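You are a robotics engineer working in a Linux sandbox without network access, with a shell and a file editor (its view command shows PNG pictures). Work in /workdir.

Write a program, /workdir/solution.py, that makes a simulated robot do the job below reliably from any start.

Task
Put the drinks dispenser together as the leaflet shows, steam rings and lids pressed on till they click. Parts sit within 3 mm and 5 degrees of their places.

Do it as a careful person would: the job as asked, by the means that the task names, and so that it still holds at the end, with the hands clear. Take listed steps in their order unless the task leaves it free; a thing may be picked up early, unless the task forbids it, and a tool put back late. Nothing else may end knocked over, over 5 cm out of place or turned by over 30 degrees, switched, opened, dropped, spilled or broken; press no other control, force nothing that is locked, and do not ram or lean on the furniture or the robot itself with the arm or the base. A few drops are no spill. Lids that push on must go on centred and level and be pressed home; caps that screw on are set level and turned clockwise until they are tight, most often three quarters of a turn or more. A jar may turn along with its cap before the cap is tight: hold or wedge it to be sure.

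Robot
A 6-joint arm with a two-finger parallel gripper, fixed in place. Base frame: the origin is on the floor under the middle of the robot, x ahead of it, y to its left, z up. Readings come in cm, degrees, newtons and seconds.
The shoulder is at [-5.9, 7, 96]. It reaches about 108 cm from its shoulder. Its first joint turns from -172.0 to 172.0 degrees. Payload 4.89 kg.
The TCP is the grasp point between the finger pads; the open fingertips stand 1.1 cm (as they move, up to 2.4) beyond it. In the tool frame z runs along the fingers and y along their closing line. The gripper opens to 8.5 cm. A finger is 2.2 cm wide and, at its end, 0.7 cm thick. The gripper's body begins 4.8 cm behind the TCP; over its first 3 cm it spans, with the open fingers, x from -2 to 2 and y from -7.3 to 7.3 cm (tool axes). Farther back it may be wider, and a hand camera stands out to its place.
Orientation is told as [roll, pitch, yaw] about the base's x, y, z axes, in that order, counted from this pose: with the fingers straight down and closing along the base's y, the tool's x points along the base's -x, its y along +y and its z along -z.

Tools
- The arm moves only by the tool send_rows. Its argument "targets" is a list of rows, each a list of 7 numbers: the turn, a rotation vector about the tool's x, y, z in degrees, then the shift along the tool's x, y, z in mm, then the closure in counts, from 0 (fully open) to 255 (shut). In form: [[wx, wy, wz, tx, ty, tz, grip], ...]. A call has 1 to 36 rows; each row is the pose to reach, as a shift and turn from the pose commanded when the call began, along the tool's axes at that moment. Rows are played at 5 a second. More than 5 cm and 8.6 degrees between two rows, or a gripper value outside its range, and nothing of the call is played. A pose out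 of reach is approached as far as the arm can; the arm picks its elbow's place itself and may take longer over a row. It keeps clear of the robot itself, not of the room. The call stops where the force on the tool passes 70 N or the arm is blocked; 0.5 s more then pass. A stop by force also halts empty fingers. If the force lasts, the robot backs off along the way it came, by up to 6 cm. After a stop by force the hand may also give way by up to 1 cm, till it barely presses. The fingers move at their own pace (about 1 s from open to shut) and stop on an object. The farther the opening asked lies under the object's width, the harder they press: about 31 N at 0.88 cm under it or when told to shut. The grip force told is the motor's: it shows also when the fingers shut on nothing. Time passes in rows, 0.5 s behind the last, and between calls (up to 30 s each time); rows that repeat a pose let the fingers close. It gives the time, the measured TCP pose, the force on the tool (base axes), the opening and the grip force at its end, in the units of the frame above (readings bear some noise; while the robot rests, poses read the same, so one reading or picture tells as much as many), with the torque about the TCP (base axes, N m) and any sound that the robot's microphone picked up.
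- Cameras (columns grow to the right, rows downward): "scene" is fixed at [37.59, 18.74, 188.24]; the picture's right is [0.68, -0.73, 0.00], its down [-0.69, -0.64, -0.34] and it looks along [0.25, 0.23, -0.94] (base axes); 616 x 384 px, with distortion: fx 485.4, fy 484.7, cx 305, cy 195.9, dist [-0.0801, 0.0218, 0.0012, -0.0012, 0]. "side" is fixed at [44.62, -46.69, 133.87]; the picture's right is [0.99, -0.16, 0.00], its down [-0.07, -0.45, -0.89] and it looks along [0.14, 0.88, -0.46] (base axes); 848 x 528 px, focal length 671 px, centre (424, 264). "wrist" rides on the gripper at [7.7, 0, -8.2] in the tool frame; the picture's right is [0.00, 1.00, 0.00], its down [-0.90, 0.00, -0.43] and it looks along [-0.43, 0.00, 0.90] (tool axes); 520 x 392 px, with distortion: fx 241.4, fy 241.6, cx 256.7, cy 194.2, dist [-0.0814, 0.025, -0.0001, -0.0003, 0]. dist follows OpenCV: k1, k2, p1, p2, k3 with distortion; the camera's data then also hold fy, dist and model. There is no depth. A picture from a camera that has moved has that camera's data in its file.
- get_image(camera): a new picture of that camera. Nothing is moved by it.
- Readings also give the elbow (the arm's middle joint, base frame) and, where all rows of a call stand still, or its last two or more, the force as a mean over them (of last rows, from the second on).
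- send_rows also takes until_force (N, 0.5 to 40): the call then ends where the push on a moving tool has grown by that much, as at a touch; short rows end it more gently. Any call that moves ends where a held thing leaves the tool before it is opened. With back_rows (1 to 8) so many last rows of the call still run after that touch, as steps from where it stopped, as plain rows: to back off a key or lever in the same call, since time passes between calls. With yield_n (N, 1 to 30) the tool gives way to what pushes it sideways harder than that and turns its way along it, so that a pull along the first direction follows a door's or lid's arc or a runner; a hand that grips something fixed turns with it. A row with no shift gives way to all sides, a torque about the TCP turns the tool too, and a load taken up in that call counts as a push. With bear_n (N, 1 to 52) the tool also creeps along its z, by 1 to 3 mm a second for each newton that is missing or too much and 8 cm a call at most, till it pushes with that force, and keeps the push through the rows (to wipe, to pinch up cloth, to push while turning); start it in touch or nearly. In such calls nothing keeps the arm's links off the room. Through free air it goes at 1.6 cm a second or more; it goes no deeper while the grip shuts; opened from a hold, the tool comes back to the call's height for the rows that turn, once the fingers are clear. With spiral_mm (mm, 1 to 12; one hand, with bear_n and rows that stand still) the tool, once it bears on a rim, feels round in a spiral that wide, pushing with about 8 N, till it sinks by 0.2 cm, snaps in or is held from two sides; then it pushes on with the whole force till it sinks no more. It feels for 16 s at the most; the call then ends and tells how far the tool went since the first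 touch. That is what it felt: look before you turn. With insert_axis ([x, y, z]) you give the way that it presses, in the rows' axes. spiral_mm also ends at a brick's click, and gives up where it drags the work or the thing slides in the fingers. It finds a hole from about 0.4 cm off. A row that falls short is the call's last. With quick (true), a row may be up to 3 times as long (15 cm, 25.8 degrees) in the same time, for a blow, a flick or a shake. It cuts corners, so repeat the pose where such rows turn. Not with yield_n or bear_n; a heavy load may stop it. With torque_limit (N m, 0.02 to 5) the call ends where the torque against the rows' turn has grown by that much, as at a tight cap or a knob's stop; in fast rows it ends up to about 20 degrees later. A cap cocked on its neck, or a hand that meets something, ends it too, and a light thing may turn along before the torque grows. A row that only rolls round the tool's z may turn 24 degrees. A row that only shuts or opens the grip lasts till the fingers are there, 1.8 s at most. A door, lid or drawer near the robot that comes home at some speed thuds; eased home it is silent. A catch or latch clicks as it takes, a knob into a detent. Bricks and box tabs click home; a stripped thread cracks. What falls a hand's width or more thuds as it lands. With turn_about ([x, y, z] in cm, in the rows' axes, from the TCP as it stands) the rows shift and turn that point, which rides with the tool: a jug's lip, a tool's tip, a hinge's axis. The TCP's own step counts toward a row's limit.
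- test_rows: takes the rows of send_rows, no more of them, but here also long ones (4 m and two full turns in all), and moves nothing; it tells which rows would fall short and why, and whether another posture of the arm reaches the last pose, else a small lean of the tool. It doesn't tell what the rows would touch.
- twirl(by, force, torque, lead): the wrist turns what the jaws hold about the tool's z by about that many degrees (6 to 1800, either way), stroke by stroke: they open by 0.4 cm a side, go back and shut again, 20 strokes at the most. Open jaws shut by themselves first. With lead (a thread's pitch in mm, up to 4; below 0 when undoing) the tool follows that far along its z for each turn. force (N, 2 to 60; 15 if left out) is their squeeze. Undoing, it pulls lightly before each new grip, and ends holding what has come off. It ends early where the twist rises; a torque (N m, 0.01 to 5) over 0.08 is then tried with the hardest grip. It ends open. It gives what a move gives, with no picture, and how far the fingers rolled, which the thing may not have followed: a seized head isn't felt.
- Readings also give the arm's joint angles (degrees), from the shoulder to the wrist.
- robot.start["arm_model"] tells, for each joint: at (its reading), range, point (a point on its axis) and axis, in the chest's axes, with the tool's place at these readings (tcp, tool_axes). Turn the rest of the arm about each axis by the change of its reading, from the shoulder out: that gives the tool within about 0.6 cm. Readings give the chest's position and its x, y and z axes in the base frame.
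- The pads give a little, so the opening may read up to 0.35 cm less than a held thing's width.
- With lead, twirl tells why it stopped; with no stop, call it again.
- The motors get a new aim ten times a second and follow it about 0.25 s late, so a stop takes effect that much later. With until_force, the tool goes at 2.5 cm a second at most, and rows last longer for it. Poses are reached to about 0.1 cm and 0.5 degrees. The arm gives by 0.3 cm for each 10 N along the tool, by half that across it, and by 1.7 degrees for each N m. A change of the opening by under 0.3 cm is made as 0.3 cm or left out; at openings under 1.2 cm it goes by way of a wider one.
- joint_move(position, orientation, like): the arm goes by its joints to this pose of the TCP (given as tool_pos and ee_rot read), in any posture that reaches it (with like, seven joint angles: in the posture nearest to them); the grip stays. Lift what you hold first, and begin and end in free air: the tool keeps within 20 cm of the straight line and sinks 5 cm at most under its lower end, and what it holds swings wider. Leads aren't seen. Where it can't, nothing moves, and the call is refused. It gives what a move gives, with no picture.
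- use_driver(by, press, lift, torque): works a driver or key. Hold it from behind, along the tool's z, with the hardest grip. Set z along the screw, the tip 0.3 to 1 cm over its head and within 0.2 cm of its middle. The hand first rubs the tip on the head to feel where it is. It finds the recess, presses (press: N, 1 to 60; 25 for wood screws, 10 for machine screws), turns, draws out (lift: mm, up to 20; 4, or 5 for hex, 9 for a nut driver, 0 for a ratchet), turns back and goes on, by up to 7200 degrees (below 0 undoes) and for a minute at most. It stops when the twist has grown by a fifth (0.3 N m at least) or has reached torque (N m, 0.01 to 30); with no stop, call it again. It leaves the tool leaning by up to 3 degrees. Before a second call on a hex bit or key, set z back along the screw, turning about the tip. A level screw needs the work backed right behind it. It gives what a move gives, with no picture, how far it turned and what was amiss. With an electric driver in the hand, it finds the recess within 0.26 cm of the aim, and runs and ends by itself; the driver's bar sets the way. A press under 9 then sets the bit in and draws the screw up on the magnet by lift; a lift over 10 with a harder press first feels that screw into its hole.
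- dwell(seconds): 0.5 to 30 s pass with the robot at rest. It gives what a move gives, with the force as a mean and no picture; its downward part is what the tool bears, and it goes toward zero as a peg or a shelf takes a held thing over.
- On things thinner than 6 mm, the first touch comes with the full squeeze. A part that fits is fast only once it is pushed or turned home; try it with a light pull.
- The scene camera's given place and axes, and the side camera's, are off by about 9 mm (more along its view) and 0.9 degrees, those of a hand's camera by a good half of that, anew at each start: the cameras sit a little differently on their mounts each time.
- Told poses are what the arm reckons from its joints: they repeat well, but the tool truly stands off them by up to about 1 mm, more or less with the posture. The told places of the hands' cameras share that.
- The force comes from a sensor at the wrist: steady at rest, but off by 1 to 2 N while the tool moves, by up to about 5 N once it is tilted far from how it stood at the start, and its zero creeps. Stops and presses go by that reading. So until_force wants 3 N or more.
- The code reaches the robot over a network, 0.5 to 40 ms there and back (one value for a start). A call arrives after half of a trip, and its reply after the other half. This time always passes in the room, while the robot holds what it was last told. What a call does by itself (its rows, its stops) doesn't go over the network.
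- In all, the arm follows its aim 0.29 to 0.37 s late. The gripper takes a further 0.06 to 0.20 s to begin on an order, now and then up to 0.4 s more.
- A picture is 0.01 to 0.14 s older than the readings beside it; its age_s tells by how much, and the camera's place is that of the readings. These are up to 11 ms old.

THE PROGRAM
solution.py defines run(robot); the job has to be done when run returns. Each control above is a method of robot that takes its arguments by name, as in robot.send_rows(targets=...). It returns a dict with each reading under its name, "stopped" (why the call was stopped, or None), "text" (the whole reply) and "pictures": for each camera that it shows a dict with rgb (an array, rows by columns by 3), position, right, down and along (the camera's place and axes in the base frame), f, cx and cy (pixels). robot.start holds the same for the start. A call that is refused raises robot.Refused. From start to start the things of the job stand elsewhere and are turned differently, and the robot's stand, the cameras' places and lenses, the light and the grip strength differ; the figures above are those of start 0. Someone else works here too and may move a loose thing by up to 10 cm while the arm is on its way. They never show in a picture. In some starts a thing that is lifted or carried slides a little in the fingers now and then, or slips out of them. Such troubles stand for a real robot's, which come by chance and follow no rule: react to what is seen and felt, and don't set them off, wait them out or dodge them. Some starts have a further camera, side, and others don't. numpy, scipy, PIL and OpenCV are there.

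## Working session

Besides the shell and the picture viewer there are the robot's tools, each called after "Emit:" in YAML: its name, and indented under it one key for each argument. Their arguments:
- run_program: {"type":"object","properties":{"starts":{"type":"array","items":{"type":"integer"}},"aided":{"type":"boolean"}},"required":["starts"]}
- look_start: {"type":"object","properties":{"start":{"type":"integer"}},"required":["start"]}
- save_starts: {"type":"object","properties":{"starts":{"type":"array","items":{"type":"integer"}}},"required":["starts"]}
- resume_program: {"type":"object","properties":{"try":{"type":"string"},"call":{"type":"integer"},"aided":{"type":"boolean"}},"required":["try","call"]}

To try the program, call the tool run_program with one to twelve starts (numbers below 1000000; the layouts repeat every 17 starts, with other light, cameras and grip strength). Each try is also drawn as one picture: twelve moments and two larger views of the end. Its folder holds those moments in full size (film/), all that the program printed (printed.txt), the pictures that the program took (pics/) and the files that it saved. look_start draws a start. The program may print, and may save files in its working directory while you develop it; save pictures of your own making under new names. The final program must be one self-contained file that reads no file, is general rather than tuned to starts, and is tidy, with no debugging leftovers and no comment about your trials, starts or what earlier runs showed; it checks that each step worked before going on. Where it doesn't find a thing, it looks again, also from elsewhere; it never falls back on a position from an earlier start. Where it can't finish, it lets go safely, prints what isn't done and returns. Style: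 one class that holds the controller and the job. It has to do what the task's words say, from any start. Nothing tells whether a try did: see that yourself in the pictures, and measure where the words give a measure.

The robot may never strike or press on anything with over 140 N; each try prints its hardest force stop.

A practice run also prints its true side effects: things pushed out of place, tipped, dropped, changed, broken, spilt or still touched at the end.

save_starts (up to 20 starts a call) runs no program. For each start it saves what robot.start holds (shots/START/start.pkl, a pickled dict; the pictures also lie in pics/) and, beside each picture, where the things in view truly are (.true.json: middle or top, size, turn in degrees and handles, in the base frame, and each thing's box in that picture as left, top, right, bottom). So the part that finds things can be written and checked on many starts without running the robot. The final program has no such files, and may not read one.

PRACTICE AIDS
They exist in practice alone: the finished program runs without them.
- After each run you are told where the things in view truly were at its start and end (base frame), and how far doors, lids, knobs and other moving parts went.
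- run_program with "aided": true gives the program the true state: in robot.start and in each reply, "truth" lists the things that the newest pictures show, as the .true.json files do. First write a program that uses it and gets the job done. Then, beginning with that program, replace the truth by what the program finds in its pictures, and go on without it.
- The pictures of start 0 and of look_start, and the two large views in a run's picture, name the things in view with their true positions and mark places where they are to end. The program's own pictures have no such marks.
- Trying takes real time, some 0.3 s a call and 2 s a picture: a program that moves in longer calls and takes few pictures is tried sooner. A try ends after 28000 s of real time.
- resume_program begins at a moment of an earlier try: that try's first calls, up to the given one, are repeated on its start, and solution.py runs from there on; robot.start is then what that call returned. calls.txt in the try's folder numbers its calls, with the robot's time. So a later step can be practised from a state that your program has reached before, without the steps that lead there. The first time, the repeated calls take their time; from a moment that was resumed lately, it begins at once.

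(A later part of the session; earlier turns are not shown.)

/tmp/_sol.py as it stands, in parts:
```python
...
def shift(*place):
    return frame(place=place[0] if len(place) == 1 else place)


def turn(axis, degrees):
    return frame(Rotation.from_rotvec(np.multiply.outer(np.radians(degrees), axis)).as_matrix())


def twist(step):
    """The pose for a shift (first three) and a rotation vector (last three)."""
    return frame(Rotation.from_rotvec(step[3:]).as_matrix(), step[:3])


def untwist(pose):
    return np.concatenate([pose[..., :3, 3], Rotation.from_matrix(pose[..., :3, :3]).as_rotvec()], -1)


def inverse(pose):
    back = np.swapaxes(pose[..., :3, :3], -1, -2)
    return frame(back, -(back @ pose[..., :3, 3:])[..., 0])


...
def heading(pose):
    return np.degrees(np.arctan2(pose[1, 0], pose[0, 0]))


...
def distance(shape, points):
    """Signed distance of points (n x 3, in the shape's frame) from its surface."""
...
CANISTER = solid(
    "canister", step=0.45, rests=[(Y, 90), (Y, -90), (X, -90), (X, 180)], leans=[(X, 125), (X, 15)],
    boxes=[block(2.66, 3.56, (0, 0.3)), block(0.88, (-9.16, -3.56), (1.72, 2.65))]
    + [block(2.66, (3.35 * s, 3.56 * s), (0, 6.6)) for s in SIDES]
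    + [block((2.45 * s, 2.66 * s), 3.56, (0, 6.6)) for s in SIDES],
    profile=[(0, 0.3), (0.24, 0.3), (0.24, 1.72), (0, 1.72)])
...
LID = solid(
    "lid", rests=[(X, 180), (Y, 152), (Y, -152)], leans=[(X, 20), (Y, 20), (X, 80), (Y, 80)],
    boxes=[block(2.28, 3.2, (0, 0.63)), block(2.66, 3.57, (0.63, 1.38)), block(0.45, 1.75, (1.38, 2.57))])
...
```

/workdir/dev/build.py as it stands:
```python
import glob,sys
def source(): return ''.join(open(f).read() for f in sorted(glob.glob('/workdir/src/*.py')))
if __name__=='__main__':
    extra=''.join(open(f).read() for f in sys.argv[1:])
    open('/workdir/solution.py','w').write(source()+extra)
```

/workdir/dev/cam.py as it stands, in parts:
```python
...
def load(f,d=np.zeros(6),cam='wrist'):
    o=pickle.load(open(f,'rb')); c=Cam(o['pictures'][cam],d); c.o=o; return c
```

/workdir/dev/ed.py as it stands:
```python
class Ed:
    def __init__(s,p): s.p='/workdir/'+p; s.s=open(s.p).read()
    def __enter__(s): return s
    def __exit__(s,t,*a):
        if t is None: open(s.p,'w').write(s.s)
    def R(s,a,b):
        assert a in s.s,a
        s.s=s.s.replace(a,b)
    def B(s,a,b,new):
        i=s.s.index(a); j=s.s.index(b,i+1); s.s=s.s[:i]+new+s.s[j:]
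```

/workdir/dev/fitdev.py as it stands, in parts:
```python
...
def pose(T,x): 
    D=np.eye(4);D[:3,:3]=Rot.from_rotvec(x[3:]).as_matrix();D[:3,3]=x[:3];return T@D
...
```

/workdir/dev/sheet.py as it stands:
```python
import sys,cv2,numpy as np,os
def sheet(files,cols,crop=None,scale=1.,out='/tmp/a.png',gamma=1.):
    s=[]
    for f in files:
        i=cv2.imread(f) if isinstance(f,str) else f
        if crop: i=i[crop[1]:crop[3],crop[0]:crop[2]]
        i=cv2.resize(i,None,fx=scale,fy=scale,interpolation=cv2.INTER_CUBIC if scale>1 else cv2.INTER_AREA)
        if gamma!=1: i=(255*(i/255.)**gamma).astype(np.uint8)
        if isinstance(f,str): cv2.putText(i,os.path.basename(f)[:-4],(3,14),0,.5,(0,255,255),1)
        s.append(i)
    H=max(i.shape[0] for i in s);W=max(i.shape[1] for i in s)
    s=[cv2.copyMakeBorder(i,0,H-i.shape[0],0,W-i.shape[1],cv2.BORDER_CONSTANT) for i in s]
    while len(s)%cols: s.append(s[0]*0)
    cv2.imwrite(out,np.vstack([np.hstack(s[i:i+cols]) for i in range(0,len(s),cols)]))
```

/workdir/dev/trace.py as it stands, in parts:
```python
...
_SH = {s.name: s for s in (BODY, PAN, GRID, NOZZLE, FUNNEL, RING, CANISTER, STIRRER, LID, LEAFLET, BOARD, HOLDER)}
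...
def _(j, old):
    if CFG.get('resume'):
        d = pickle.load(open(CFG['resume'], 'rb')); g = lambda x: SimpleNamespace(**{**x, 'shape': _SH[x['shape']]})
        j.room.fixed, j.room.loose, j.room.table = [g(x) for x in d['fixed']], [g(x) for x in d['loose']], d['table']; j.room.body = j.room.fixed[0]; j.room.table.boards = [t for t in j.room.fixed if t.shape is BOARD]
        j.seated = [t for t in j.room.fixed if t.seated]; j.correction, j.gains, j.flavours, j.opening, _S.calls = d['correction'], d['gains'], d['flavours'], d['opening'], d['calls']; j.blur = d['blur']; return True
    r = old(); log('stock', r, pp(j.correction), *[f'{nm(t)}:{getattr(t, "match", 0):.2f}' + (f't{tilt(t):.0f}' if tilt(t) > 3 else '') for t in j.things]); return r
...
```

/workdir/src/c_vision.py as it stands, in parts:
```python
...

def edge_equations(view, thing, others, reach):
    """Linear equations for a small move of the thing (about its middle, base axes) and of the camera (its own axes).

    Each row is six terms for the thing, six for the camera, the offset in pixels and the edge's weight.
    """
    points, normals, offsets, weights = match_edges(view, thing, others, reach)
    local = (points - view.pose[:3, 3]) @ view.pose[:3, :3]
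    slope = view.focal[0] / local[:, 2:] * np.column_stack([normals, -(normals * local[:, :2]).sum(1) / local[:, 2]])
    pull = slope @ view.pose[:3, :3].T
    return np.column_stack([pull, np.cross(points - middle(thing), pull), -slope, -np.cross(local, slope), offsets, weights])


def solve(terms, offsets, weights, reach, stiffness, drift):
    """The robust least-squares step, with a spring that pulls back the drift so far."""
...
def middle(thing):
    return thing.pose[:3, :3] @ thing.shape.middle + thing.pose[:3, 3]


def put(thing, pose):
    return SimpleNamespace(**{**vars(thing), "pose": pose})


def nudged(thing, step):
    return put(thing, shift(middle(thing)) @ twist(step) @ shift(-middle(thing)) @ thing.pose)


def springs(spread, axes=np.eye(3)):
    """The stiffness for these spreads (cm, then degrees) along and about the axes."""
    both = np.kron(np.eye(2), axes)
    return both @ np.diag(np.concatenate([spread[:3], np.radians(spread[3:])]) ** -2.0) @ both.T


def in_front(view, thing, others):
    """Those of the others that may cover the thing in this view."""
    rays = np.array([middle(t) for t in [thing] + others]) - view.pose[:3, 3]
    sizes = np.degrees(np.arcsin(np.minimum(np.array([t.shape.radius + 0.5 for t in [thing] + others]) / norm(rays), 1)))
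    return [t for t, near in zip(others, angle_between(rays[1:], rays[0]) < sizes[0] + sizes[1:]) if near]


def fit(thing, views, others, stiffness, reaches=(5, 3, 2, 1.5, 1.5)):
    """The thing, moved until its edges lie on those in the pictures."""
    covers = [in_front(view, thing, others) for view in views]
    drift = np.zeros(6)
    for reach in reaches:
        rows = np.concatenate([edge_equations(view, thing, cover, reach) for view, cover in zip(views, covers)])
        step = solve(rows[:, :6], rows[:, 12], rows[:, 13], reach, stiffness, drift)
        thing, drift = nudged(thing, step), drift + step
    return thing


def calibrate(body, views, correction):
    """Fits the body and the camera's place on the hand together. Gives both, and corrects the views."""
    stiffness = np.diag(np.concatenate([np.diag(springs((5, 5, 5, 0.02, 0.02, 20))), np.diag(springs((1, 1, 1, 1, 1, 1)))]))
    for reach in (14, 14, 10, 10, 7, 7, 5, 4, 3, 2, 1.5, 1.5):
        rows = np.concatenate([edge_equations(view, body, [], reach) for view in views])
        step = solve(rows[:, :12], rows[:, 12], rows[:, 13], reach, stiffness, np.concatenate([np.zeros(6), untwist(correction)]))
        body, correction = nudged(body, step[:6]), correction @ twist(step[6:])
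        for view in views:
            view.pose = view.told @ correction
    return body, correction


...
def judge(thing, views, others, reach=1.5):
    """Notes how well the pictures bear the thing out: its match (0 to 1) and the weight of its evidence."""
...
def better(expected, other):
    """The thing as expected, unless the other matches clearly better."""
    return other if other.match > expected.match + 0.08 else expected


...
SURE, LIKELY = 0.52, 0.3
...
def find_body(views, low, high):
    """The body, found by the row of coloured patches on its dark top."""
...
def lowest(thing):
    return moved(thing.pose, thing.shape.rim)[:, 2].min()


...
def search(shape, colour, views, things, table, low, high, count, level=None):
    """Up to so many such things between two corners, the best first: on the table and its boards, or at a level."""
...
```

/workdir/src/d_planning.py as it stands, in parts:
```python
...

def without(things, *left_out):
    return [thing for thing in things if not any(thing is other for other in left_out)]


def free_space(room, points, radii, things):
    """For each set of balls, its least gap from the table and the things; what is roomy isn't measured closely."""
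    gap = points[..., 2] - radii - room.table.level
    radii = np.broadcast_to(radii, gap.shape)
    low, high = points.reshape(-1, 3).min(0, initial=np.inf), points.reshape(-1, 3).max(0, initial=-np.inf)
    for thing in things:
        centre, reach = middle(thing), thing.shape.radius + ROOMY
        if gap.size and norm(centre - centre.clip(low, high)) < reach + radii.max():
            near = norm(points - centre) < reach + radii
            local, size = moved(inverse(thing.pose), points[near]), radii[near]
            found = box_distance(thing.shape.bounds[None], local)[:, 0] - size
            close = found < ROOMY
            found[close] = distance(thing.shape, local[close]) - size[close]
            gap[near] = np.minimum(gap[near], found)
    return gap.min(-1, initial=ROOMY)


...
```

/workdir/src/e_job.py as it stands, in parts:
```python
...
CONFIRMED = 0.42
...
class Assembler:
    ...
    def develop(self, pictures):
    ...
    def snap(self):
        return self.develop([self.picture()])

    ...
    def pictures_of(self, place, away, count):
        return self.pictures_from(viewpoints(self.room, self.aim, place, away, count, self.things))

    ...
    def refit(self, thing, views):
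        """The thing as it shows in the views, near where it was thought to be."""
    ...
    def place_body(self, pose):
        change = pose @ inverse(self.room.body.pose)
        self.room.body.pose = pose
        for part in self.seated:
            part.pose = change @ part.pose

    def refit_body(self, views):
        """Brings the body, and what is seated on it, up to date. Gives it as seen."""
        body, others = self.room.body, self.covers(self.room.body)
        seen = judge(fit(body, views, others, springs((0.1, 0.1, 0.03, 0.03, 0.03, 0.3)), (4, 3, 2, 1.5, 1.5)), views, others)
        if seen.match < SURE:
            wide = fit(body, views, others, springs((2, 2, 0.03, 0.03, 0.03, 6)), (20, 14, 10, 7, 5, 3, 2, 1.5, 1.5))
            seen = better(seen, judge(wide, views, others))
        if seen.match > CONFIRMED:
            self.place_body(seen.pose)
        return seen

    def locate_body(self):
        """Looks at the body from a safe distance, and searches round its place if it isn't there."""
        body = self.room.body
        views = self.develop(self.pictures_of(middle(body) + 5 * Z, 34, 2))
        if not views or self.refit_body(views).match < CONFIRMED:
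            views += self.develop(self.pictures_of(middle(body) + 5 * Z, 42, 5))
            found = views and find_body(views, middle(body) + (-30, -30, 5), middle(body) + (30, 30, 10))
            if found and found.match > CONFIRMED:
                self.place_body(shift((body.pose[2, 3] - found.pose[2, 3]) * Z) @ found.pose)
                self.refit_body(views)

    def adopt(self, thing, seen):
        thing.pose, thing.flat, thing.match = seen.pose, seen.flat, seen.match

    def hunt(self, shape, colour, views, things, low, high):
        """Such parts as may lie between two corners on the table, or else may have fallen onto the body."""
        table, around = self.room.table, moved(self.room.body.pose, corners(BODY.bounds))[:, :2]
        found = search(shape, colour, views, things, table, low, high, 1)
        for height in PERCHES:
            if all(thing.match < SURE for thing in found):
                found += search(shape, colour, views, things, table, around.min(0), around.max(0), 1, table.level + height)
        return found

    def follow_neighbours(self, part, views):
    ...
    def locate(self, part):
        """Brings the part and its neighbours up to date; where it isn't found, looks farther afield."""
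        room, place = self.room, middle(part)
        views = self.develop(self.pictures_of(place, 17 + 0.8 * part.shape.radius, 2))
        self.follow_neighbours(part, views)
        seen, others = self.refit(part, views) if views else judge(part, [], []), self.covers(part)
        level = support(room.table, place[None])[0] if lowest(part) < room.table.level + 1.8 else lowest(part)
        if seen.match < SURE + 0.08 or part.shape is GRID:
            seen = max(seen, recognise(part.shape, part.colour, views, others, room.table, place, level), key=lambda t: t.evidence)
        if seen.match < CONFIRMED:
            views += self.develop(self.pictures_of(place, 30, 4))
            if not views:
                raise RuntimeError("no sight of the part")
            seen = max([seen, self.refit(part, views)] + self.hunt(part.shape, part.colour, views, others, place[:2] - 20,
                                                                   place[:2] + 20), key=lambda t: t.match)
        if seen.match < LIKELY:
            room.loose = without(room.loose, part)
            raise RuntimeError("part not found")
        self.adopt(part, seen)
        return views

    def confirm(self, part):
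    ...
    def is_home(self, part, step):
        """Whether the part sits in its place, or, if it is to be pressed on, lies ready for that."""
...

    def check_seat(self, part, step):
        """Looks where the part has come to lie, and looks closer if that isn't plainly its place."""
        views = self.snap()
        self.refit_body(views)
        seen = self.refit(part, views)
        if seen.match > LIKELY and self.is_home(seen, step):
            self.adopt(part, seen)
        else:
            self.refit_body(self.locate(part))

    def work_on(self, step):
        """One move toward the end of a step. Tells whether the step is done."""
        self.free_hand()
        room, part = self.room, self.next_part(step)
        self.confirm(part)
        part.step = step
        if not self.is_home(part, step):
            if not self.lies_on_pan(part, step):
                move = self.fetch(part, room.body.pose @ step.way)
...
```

View /tmp/a.png

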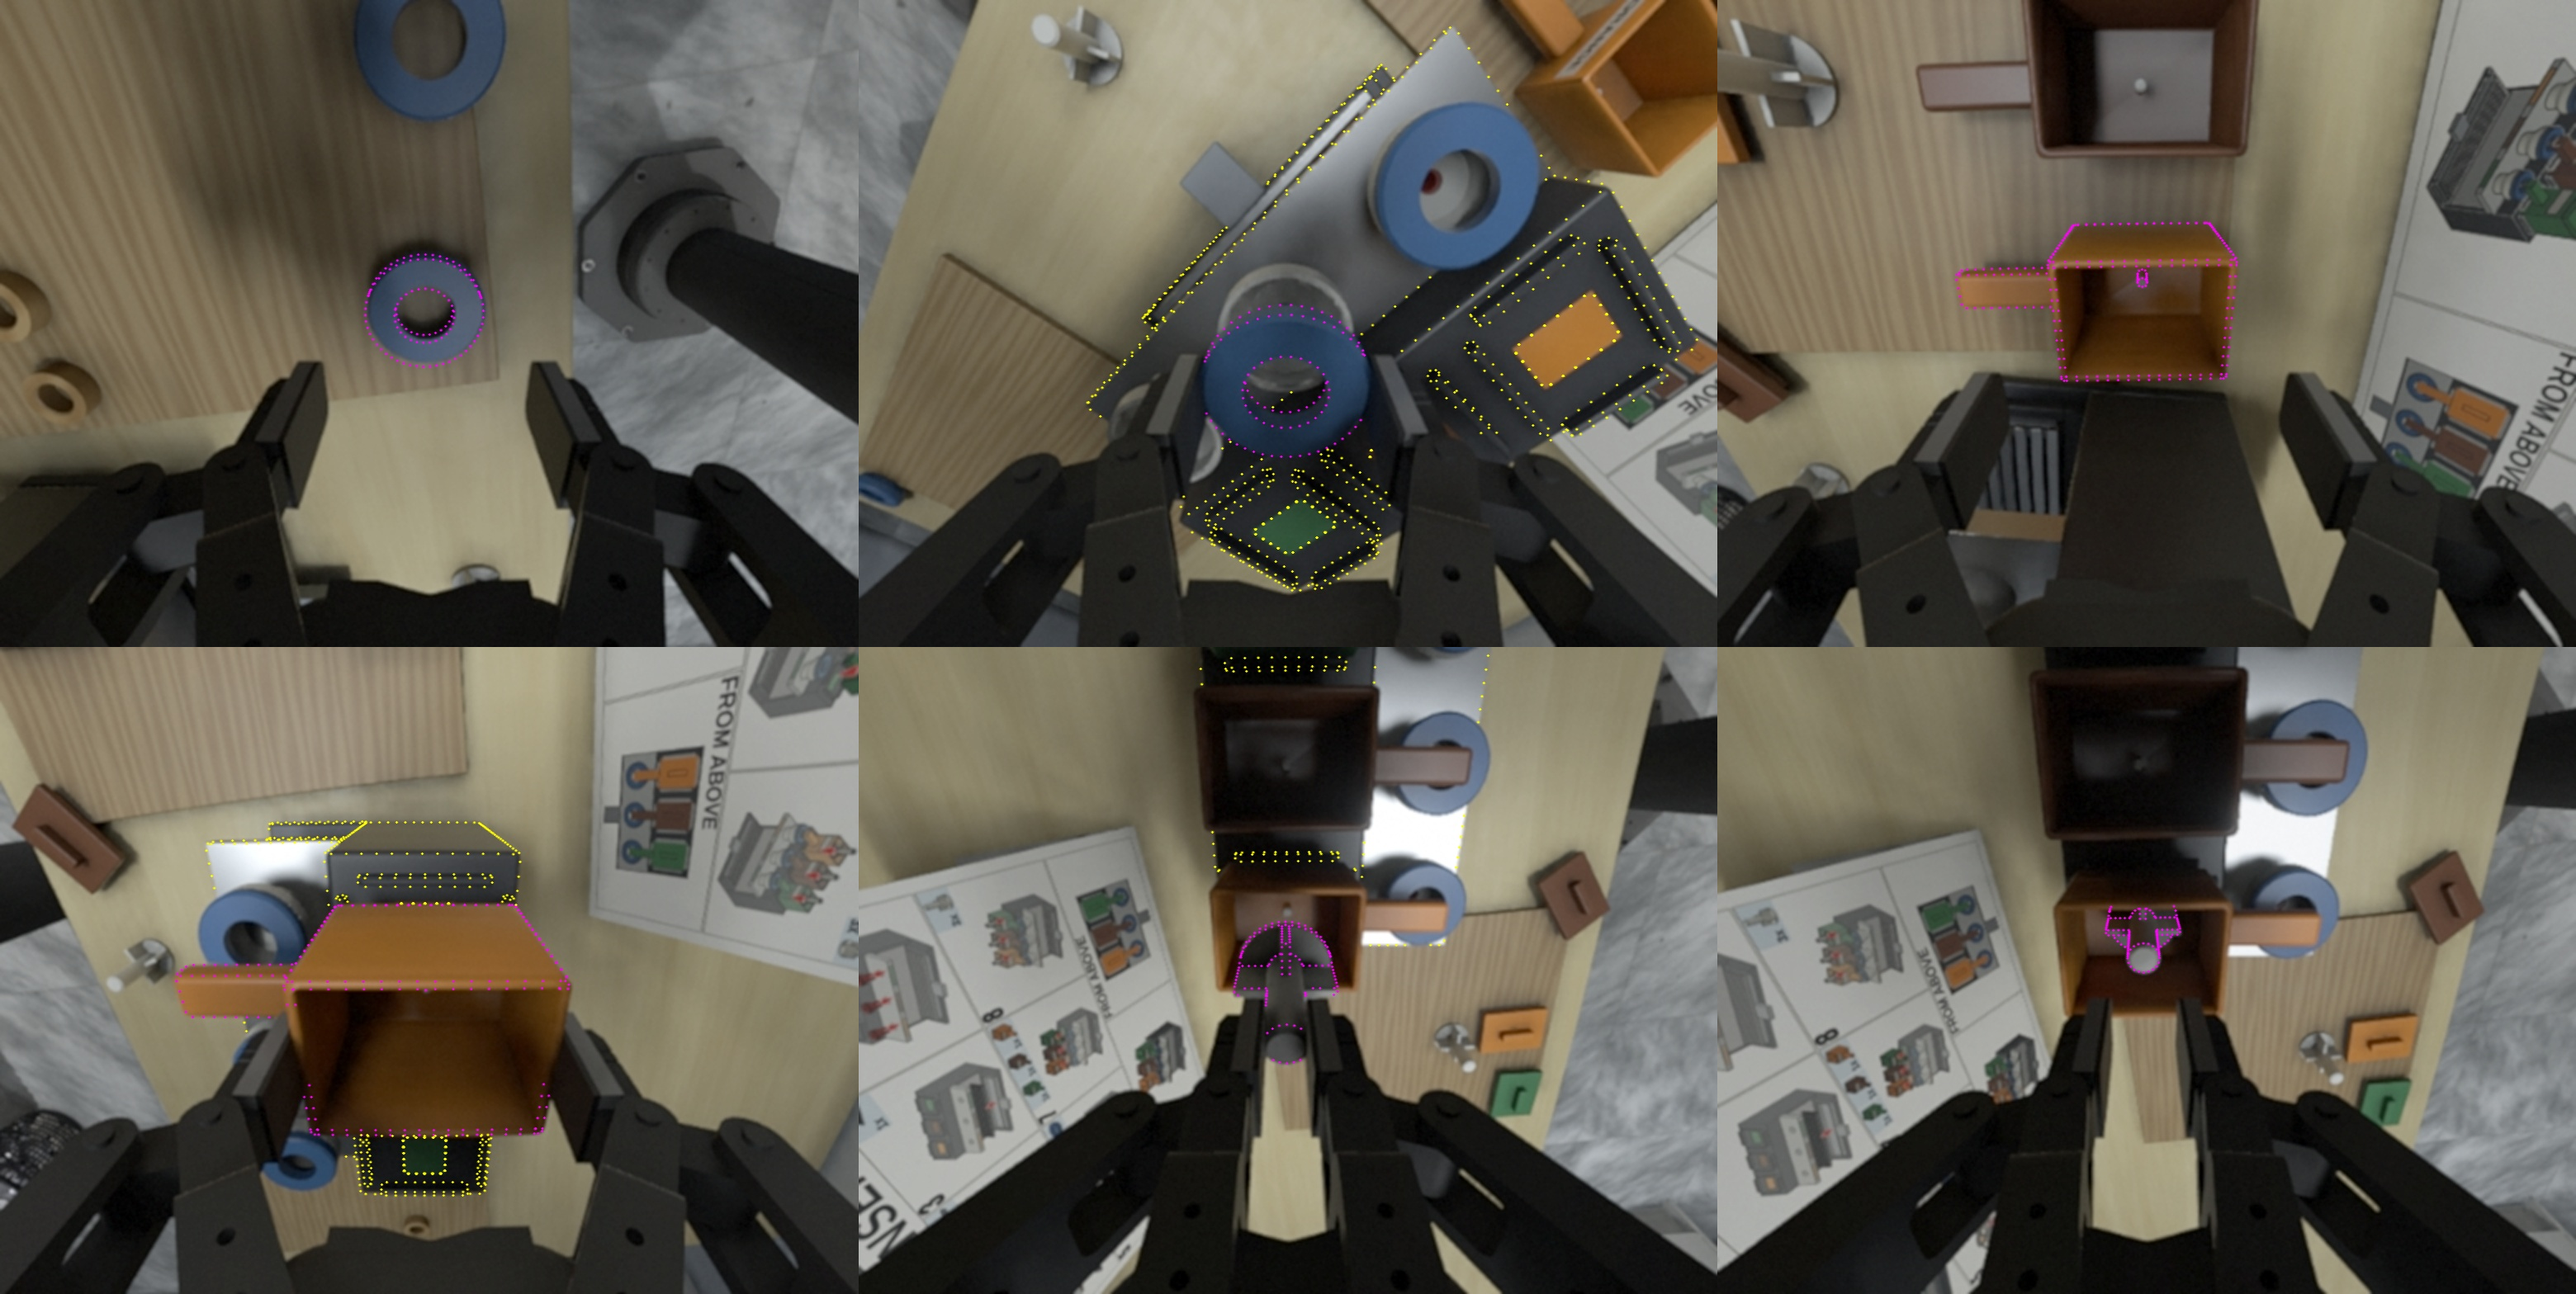

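```bash
cd /workdir && python - <<'E'
import pickle, numpy as np, sys, types
class U(pickle.Unpickler):
    pass
for i in (14,15):
    d=pickle.load(open(f'runs/021_start14/state{i}.pkl','rb'))
    for t in d['loose']+d['fixed']:
        if t['shape'] in('stirrer','body'):
            P=t['pose']; print(i,t['shape'],P[:3,3].round(1),np.degrees(np.arctan2(P[1,0],P[0,0])).round(1), round(t['match'],2), np.linalg.det(P[:3,:3]))
E
cat dev/lib.py | head -60; ls runs/021_start14; ls runs/021_start14/pics | tail -3; grep -n "" runs/021_start14/calls.txt | sed -n '1,3p;355,365p' | cut -c1-150
```

```text
14 stirrer [28.1 62.5 74.9] 42.6 0.63 1.0000000000000002
14 stirrer [23.9 80.  73.9] 51.3 0.66 0.9999999999999988
14 stirrer [40.8 36.8 73.9] 63.5 0.69 1.0000000000000004
14 body [57.6 50.4 73.9] -50.8 0.72 0.9990108228661922
15 stirrer [28.1 62.5 74.9] 42.6 0.63 1.0000000000000002
15 stirrer [23.9 80.  73.9] 51.3 0.66 0.9999999999999988
15 body [57.6 50.4 73.9] -50.8 0.72 0.9990108228661922
15 stirrer [55.6 59.  89.2] 38.7 0.46 0.9990108228661919
import build,pickle,glob,json,time,sys
open('/tmp/_sol.py','w').write(build.source())
exec(compile(build.source(),'/tmp/_sol.py','exec'))
from sheet import sheet
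np.set_printoptions(precision=2,suppress=True,linewidth=170)
def data(n): return pickle.load(open(glob.glob(f'/workdir/runs/01[01]_start{n}/data.pkl')[0],'rb'))
def truth(n): return json.load(open(f'/workdir/shots/{n}/pics/000_scene.true.json'))['things']
def thing(shape,pose,colour=None): return SimpleNamespace(shape=shape,pose=pose,colour=colour)
def draw(view,things,others=[],size=None,gamma=.75,margin=12,scale=1):
    pts=[]
    for t in things:
        e=outline(t.shape,moved(inverse(t.pose),view.pose[None,:3,3])[0]); P=moved(t.pose,e[:,0]); u=project(view,P)
        k=pick(view.clear,u)&~hidden(view,P,things+others); pts.append(u[k])
    u=np.concatenate(pts+[np.zeros((0,2))]); im=view.rgb[:,:,::-1].astype(np.uint8).copy()
    if size and len(u):
        lo,hi=u.min(0),u.max(0); ce=(lo+hi)/2; s=size/((hi-lo).max()+margin); A=np.array([[s,0,size/2-s*ce[0]],[0,s,size/2-s*ce[1]]]); wh=(size,size)
    elif size: return np.zeros((size,size,3),np.uint8)
    else: A=np.array([[scale,0,0],[0,scale,0.]]); wh=(int(520*scale),int(392*scale))
    im=cv2.warpAffine(im,A,wh,flags=cv2.INTER_CUBIC); im=(255*(im/255.)**gamma).astype(np.uint8)
    for p in u@A[:,:2].T+A[:,2]: cv2.circle(im,tuple((p*16).astype(int).tolist()),13,(255,0,255),-1,cv2.LINE_AA,4)
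    return im
def pp(T): return np.r_[T[:3,3],Rotation.from_matrix(T[:3,:3]).as_euler('xyz',degrees=True)].round(2)
PAL=dict(table=(150,220,220),board=(60,120,150),grey=(90,90,90),white=(255,255,255),blue=(255,80,0),brown=(140,0,140),red=(0,0,255),orange=(0,150,255),green=(0,200,0))
def classimg(v):
    im=np.full(v.rgb.shape,(200,200,0),np.uint8)
    for k,c in PAL.items(): im[v.colours&(1<<list(COLOURS).index(k))>0]=c
    im[~v.clear]=0; return im
SH={s.name:s for s in (BODY,PAN,GRID,NOZZLE,FUNNEL,RING,CANISTER,STIRRER,LID,LEAFLET,BOARD,HOLDER)}
def kept(run):
    out=[]; f=open(glob.glob(f'/workdir/runs/{run}*/views.pkl')[0],'rb')
    while True:
        try: d=pickle.load(f)
        except EOFError: return out
        d=SimpleNamespace(**d); d.things=[thing(SH[a],p,c) for a,c,p in d.things]; d.room=[thing(SH[a],p,c) for a,c,p in d.room]; out.append(d)
def vw(d):
    V=[make_view(p,w,d.correction) for p,w in d.views]
    for v in V: classify(v,d.gains); sharpen(v,d.blur)
    return V
def oth(d,t): return [o for o in d.room if o.shape is not BOARD and (o.shape is not t.shape or norm(middle(o)-middle(t))>2)]
_mv=make_view
def make_view(p,w,c):
    v=_mv(p,w,c); v.rgb=np.asarray(p['rgb'],np.float32); return v
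calls.txt
dbg
film
film.png
log.txt
pics
printed.txt
solution.py
state10.pkl
state11.pkl
state12.pkl
state13.pkl
state14.pkl
state15.pkl
state8.pkl
state9.pkl
494_wrist.png
504_wrist.json
504_wrist.png
1:1 4.1 s send_rows
2:2 4.1 s get_image
3:3 6.3 s send_rows
355:355 676.9 s send_rows
356:356 678.0 s send_rows
357:357 680.4 s send_rows
358:358 681.6 s send_rows
359:359 683.5 s send_rows
360:360 683.5 s get_image
361:361 686.9 s send_rows
362:362 692.4 s send_rows
363:363 695.2 s send_rows
364:364 696.2 s send_rows
365:365 696.3 s get_image
```

```bash
cd /workdir/dev && python - <<'E'
from sheet import sheet
import cv2,glob
d='/workdir/runs/021_start14/dbg/'
F=lambda n:cv2.imread(glob.glob(d+f'{n:03}*')[0])
sheet([F(n)[230:560,370:680] for n in (24,25,26,35,36,37)],6,gamma=.7)
E
```

```text
(no output)
```

View /tmp/a.png

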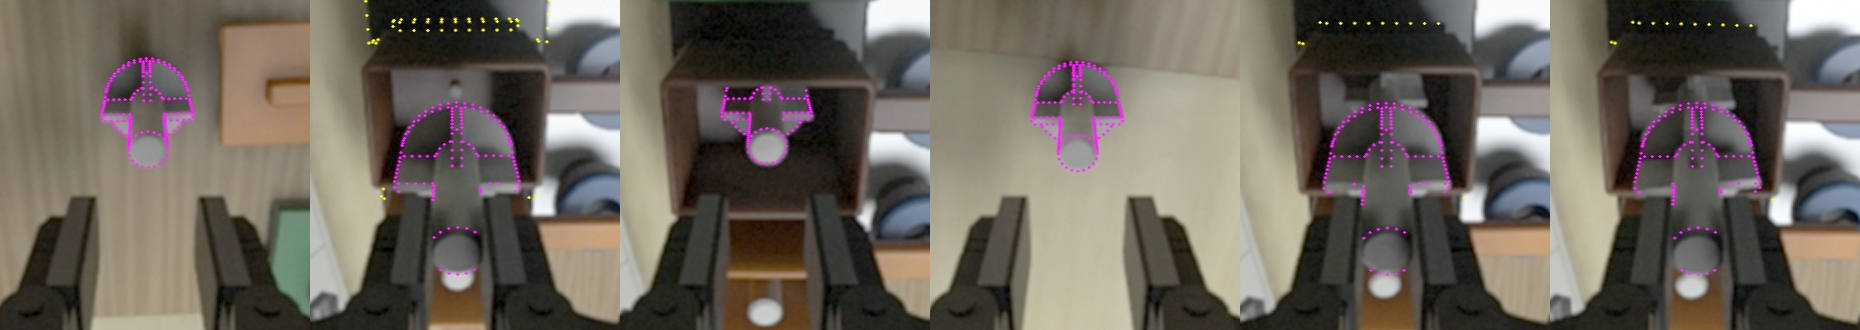

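```bash
cd /workdir/dev && python - <<'E'
from ed import Ed
with Ed('src/c_vision.py') as e:
    e.R('''def edge_equations(view, thing, others, reach):
    """Linear equations for a small move of the thing (about its middle, base axes) and of the camera (its own axes).
''','''def edge_equations(view, thing, others, reach, pivot):
    """Linear equations for a small move of the thing (about the pivot, base axes) and of the camera (its own axes).
''')
    e.R("np.cross(points - middle(thing), pull)","np.cross(points - pivot, pull)")
    e.B("def nudged(","def springs(",'''def without(things, *left_out):
    return [thing for thing in things if not any(thing is other for other in left_out)]


def nudged(thing, step, pivot):
    return put(thing, shift(pivot) @ twist(step) @ shift(-pivot) @ thing.pose)


''')
    e.B("def fit(thing","def calibrate(",'''def fit_together(things, views, others, stiffness, reaches):
    """The things, moved as one until their edges lie on those in the pictures."""
    covers, drift = [in_front(view, things[0], others) for view in views], np.zeros(6)
    for reach in reaches:
        pivot = middle(things[0])
        rows = np.concatenate([edge_equations(view, thing, cover + without(things, thing), reach, pivot)
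                               for view, cover in zip(views, covers) for thing in things])
        step = solve(rows[:, :6], rows[:, 12], rows[:, 13], reach, stiffness, drift)
        things, drift = [nudged(thing, step, pivot) for thing in things], drift + step
    return things


def fit(thing, views, others, stiffness, reaches=(5, 3, 2, 1.5, 1.5)):
    return fit_together([thing], views, others, stiffness, reaches)[0]


''')
    e.R("edge_equations(view, body, [], reach) for","edge_equations(view, body, [], reach, middle(body)) for")
    e.R("nudged(body, step[:6]), correction","nudged(body, step[:6], middle(body)), correction")
with Ed('src/d_planning.py') as e:
    e.B("def without(","def free_space(","")
with Ed('src/e_job.py') as e:
    e.B("    def refit_body(","    def adopt(",'''    def refit_body(self, views):
        """Brings the body, and what is seated on it, up to date. Gives it as seen, judged by what shows best of it."""
        group = [self.room.body] + [part for part in self.seated if part.shape in (CANISTER, LID)]
        others = self.covers(*group)

        def fitted(spread, reaches):
            things = fit_together(group, views, others, springs(spread), reaches)
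            return put(max((judge(t, views, others + without(things, t)) for t in things), key=lambda t: t.evidence), things[0].pose)

        seen = fitted((0.1, 0.1, 0.03, 0.03, 0.03, 0.3), (4, 3, 2, 1.5, 1.5))
        if seen.match < SURE:
            seen = better(seen, fitted((2, 2, 0.03, 0.03, 0.03, 6), (20, 14, 10, 7, 5, 3, 2, 1.5, 1.5)))
        if seen.match > CONFIRMED:
            self.place_body(seen.pose)
        return seen

    def locate_body(self):
        """Looks at the body from a safe distance. If it isn't there, searches round its place for it or for a canister on it."""
        body, place = self.room.body, middle(self.room.body)
        views = self.develop(self.pictures_of(place + 5 * Z, 34, 2))
        if views and self.refit_body(views).match > CONFIRMED:
            return
        views += self.develop(self.pictures_of(place + 5 * Z, 42, 5))
        if not views or self.refit_body(views).match > CONFIRMED:
            return
        found = [find_body(views, place + (-30, -30, 5), place + (30, 30, 10))]
        found += [put(seen, seen.pose @ inverse(part.step.home)) for part in self.seated if part.shape is CANISTER
                  for seen in search(CANISTER, part.colour, views, [], self.room.table, place[:2] - 30, place[:2] + 30, 1, lowest(part))]
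        best = max(filter(None, found), key=lambda thing: thing.match, default=None)
        if best and best.match > CONFIRMED:
            self.place_body(shift(*best.pose[:2, 3], body.pose[2, 3]) @ turn(Z, heading(best.pose)))
            self.refit_body(views)

''')
    e.B("            seen = max([seen, self.refit(part, views)] + self.hunt(","        if seen.match < LIKELY:",'''            seen = max(seen, self.refit(part, views), key=lambda t: t.match)
        if seen.match < CONFIRMED:
            found = self.hunt(part.shape, part.colour, views, others, place[:2] - 20, place[:2] + 20)
            seen = better(seen, max(found, key=lambda t: t.match, default=seen))
''')
    e.B("    def check_seat(","    def work_on(",'''    def check_seat(self, part, step):
        """Looks where the part has come to lie, and from more sides if that isn't plainly its place."""
        views = self.snap()
        for more in (0, 3):
            views += self.develop(self.pictures_of(middle(part), 22, more)) if more else []
            self.refit_body(views)
            seen = self.refit(part, views)
            if seen.match > LIKELY and self.is_home(seen, step):
                return self.adopt(part, seen)
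        self.locate(part)

''')
    e.R('''        self.adopt(part, seen)
        return views
''','''        self.adopt(part, seen)
''')
with Ed('dev/trace.py') as e:
    e.R("g = lambda x: SimpleNamespace(**{**x, 'shape': _SH[x['shape']]})","g = lambda x: SimpleNamespace(**{**x, 'shape': _SH[x['shape']], 'pose': twist(untwist(x['pose']))})")
E
grep -n "nudged\|edge_equations" ../src/*.py | cut -c1-150; echo '{"stop":20,"errors":12,"keep":0,"verbose":0}' > cfg.json; cd .. && python dev/build.py dev/trace.py && python -c "import solution"
```

```text
../src/c_vision.py:147:def edge_equations(view, thing, others, reach, pivot):
../src/c_vision.py:180:def nudged(thing, step, pivot):
../src/c_vision.py:202:        rows = np.concatenate([edge_equations(view, thing, cover + without(things, thing), reach, pivot)
../src/c_vision.py:205:        things, drift = [nudged(thing, step, pivot) for thing in things], drift + step
../src/c_vision.py:217:        rows = np.concatenate([edge_equations(view, body, [], reach, middle(body)) for view in views])
../src/c_vision.py:219:        body, correction = nudged(body, step[:6], middle(body)), correction @ twist(step[6:])
```

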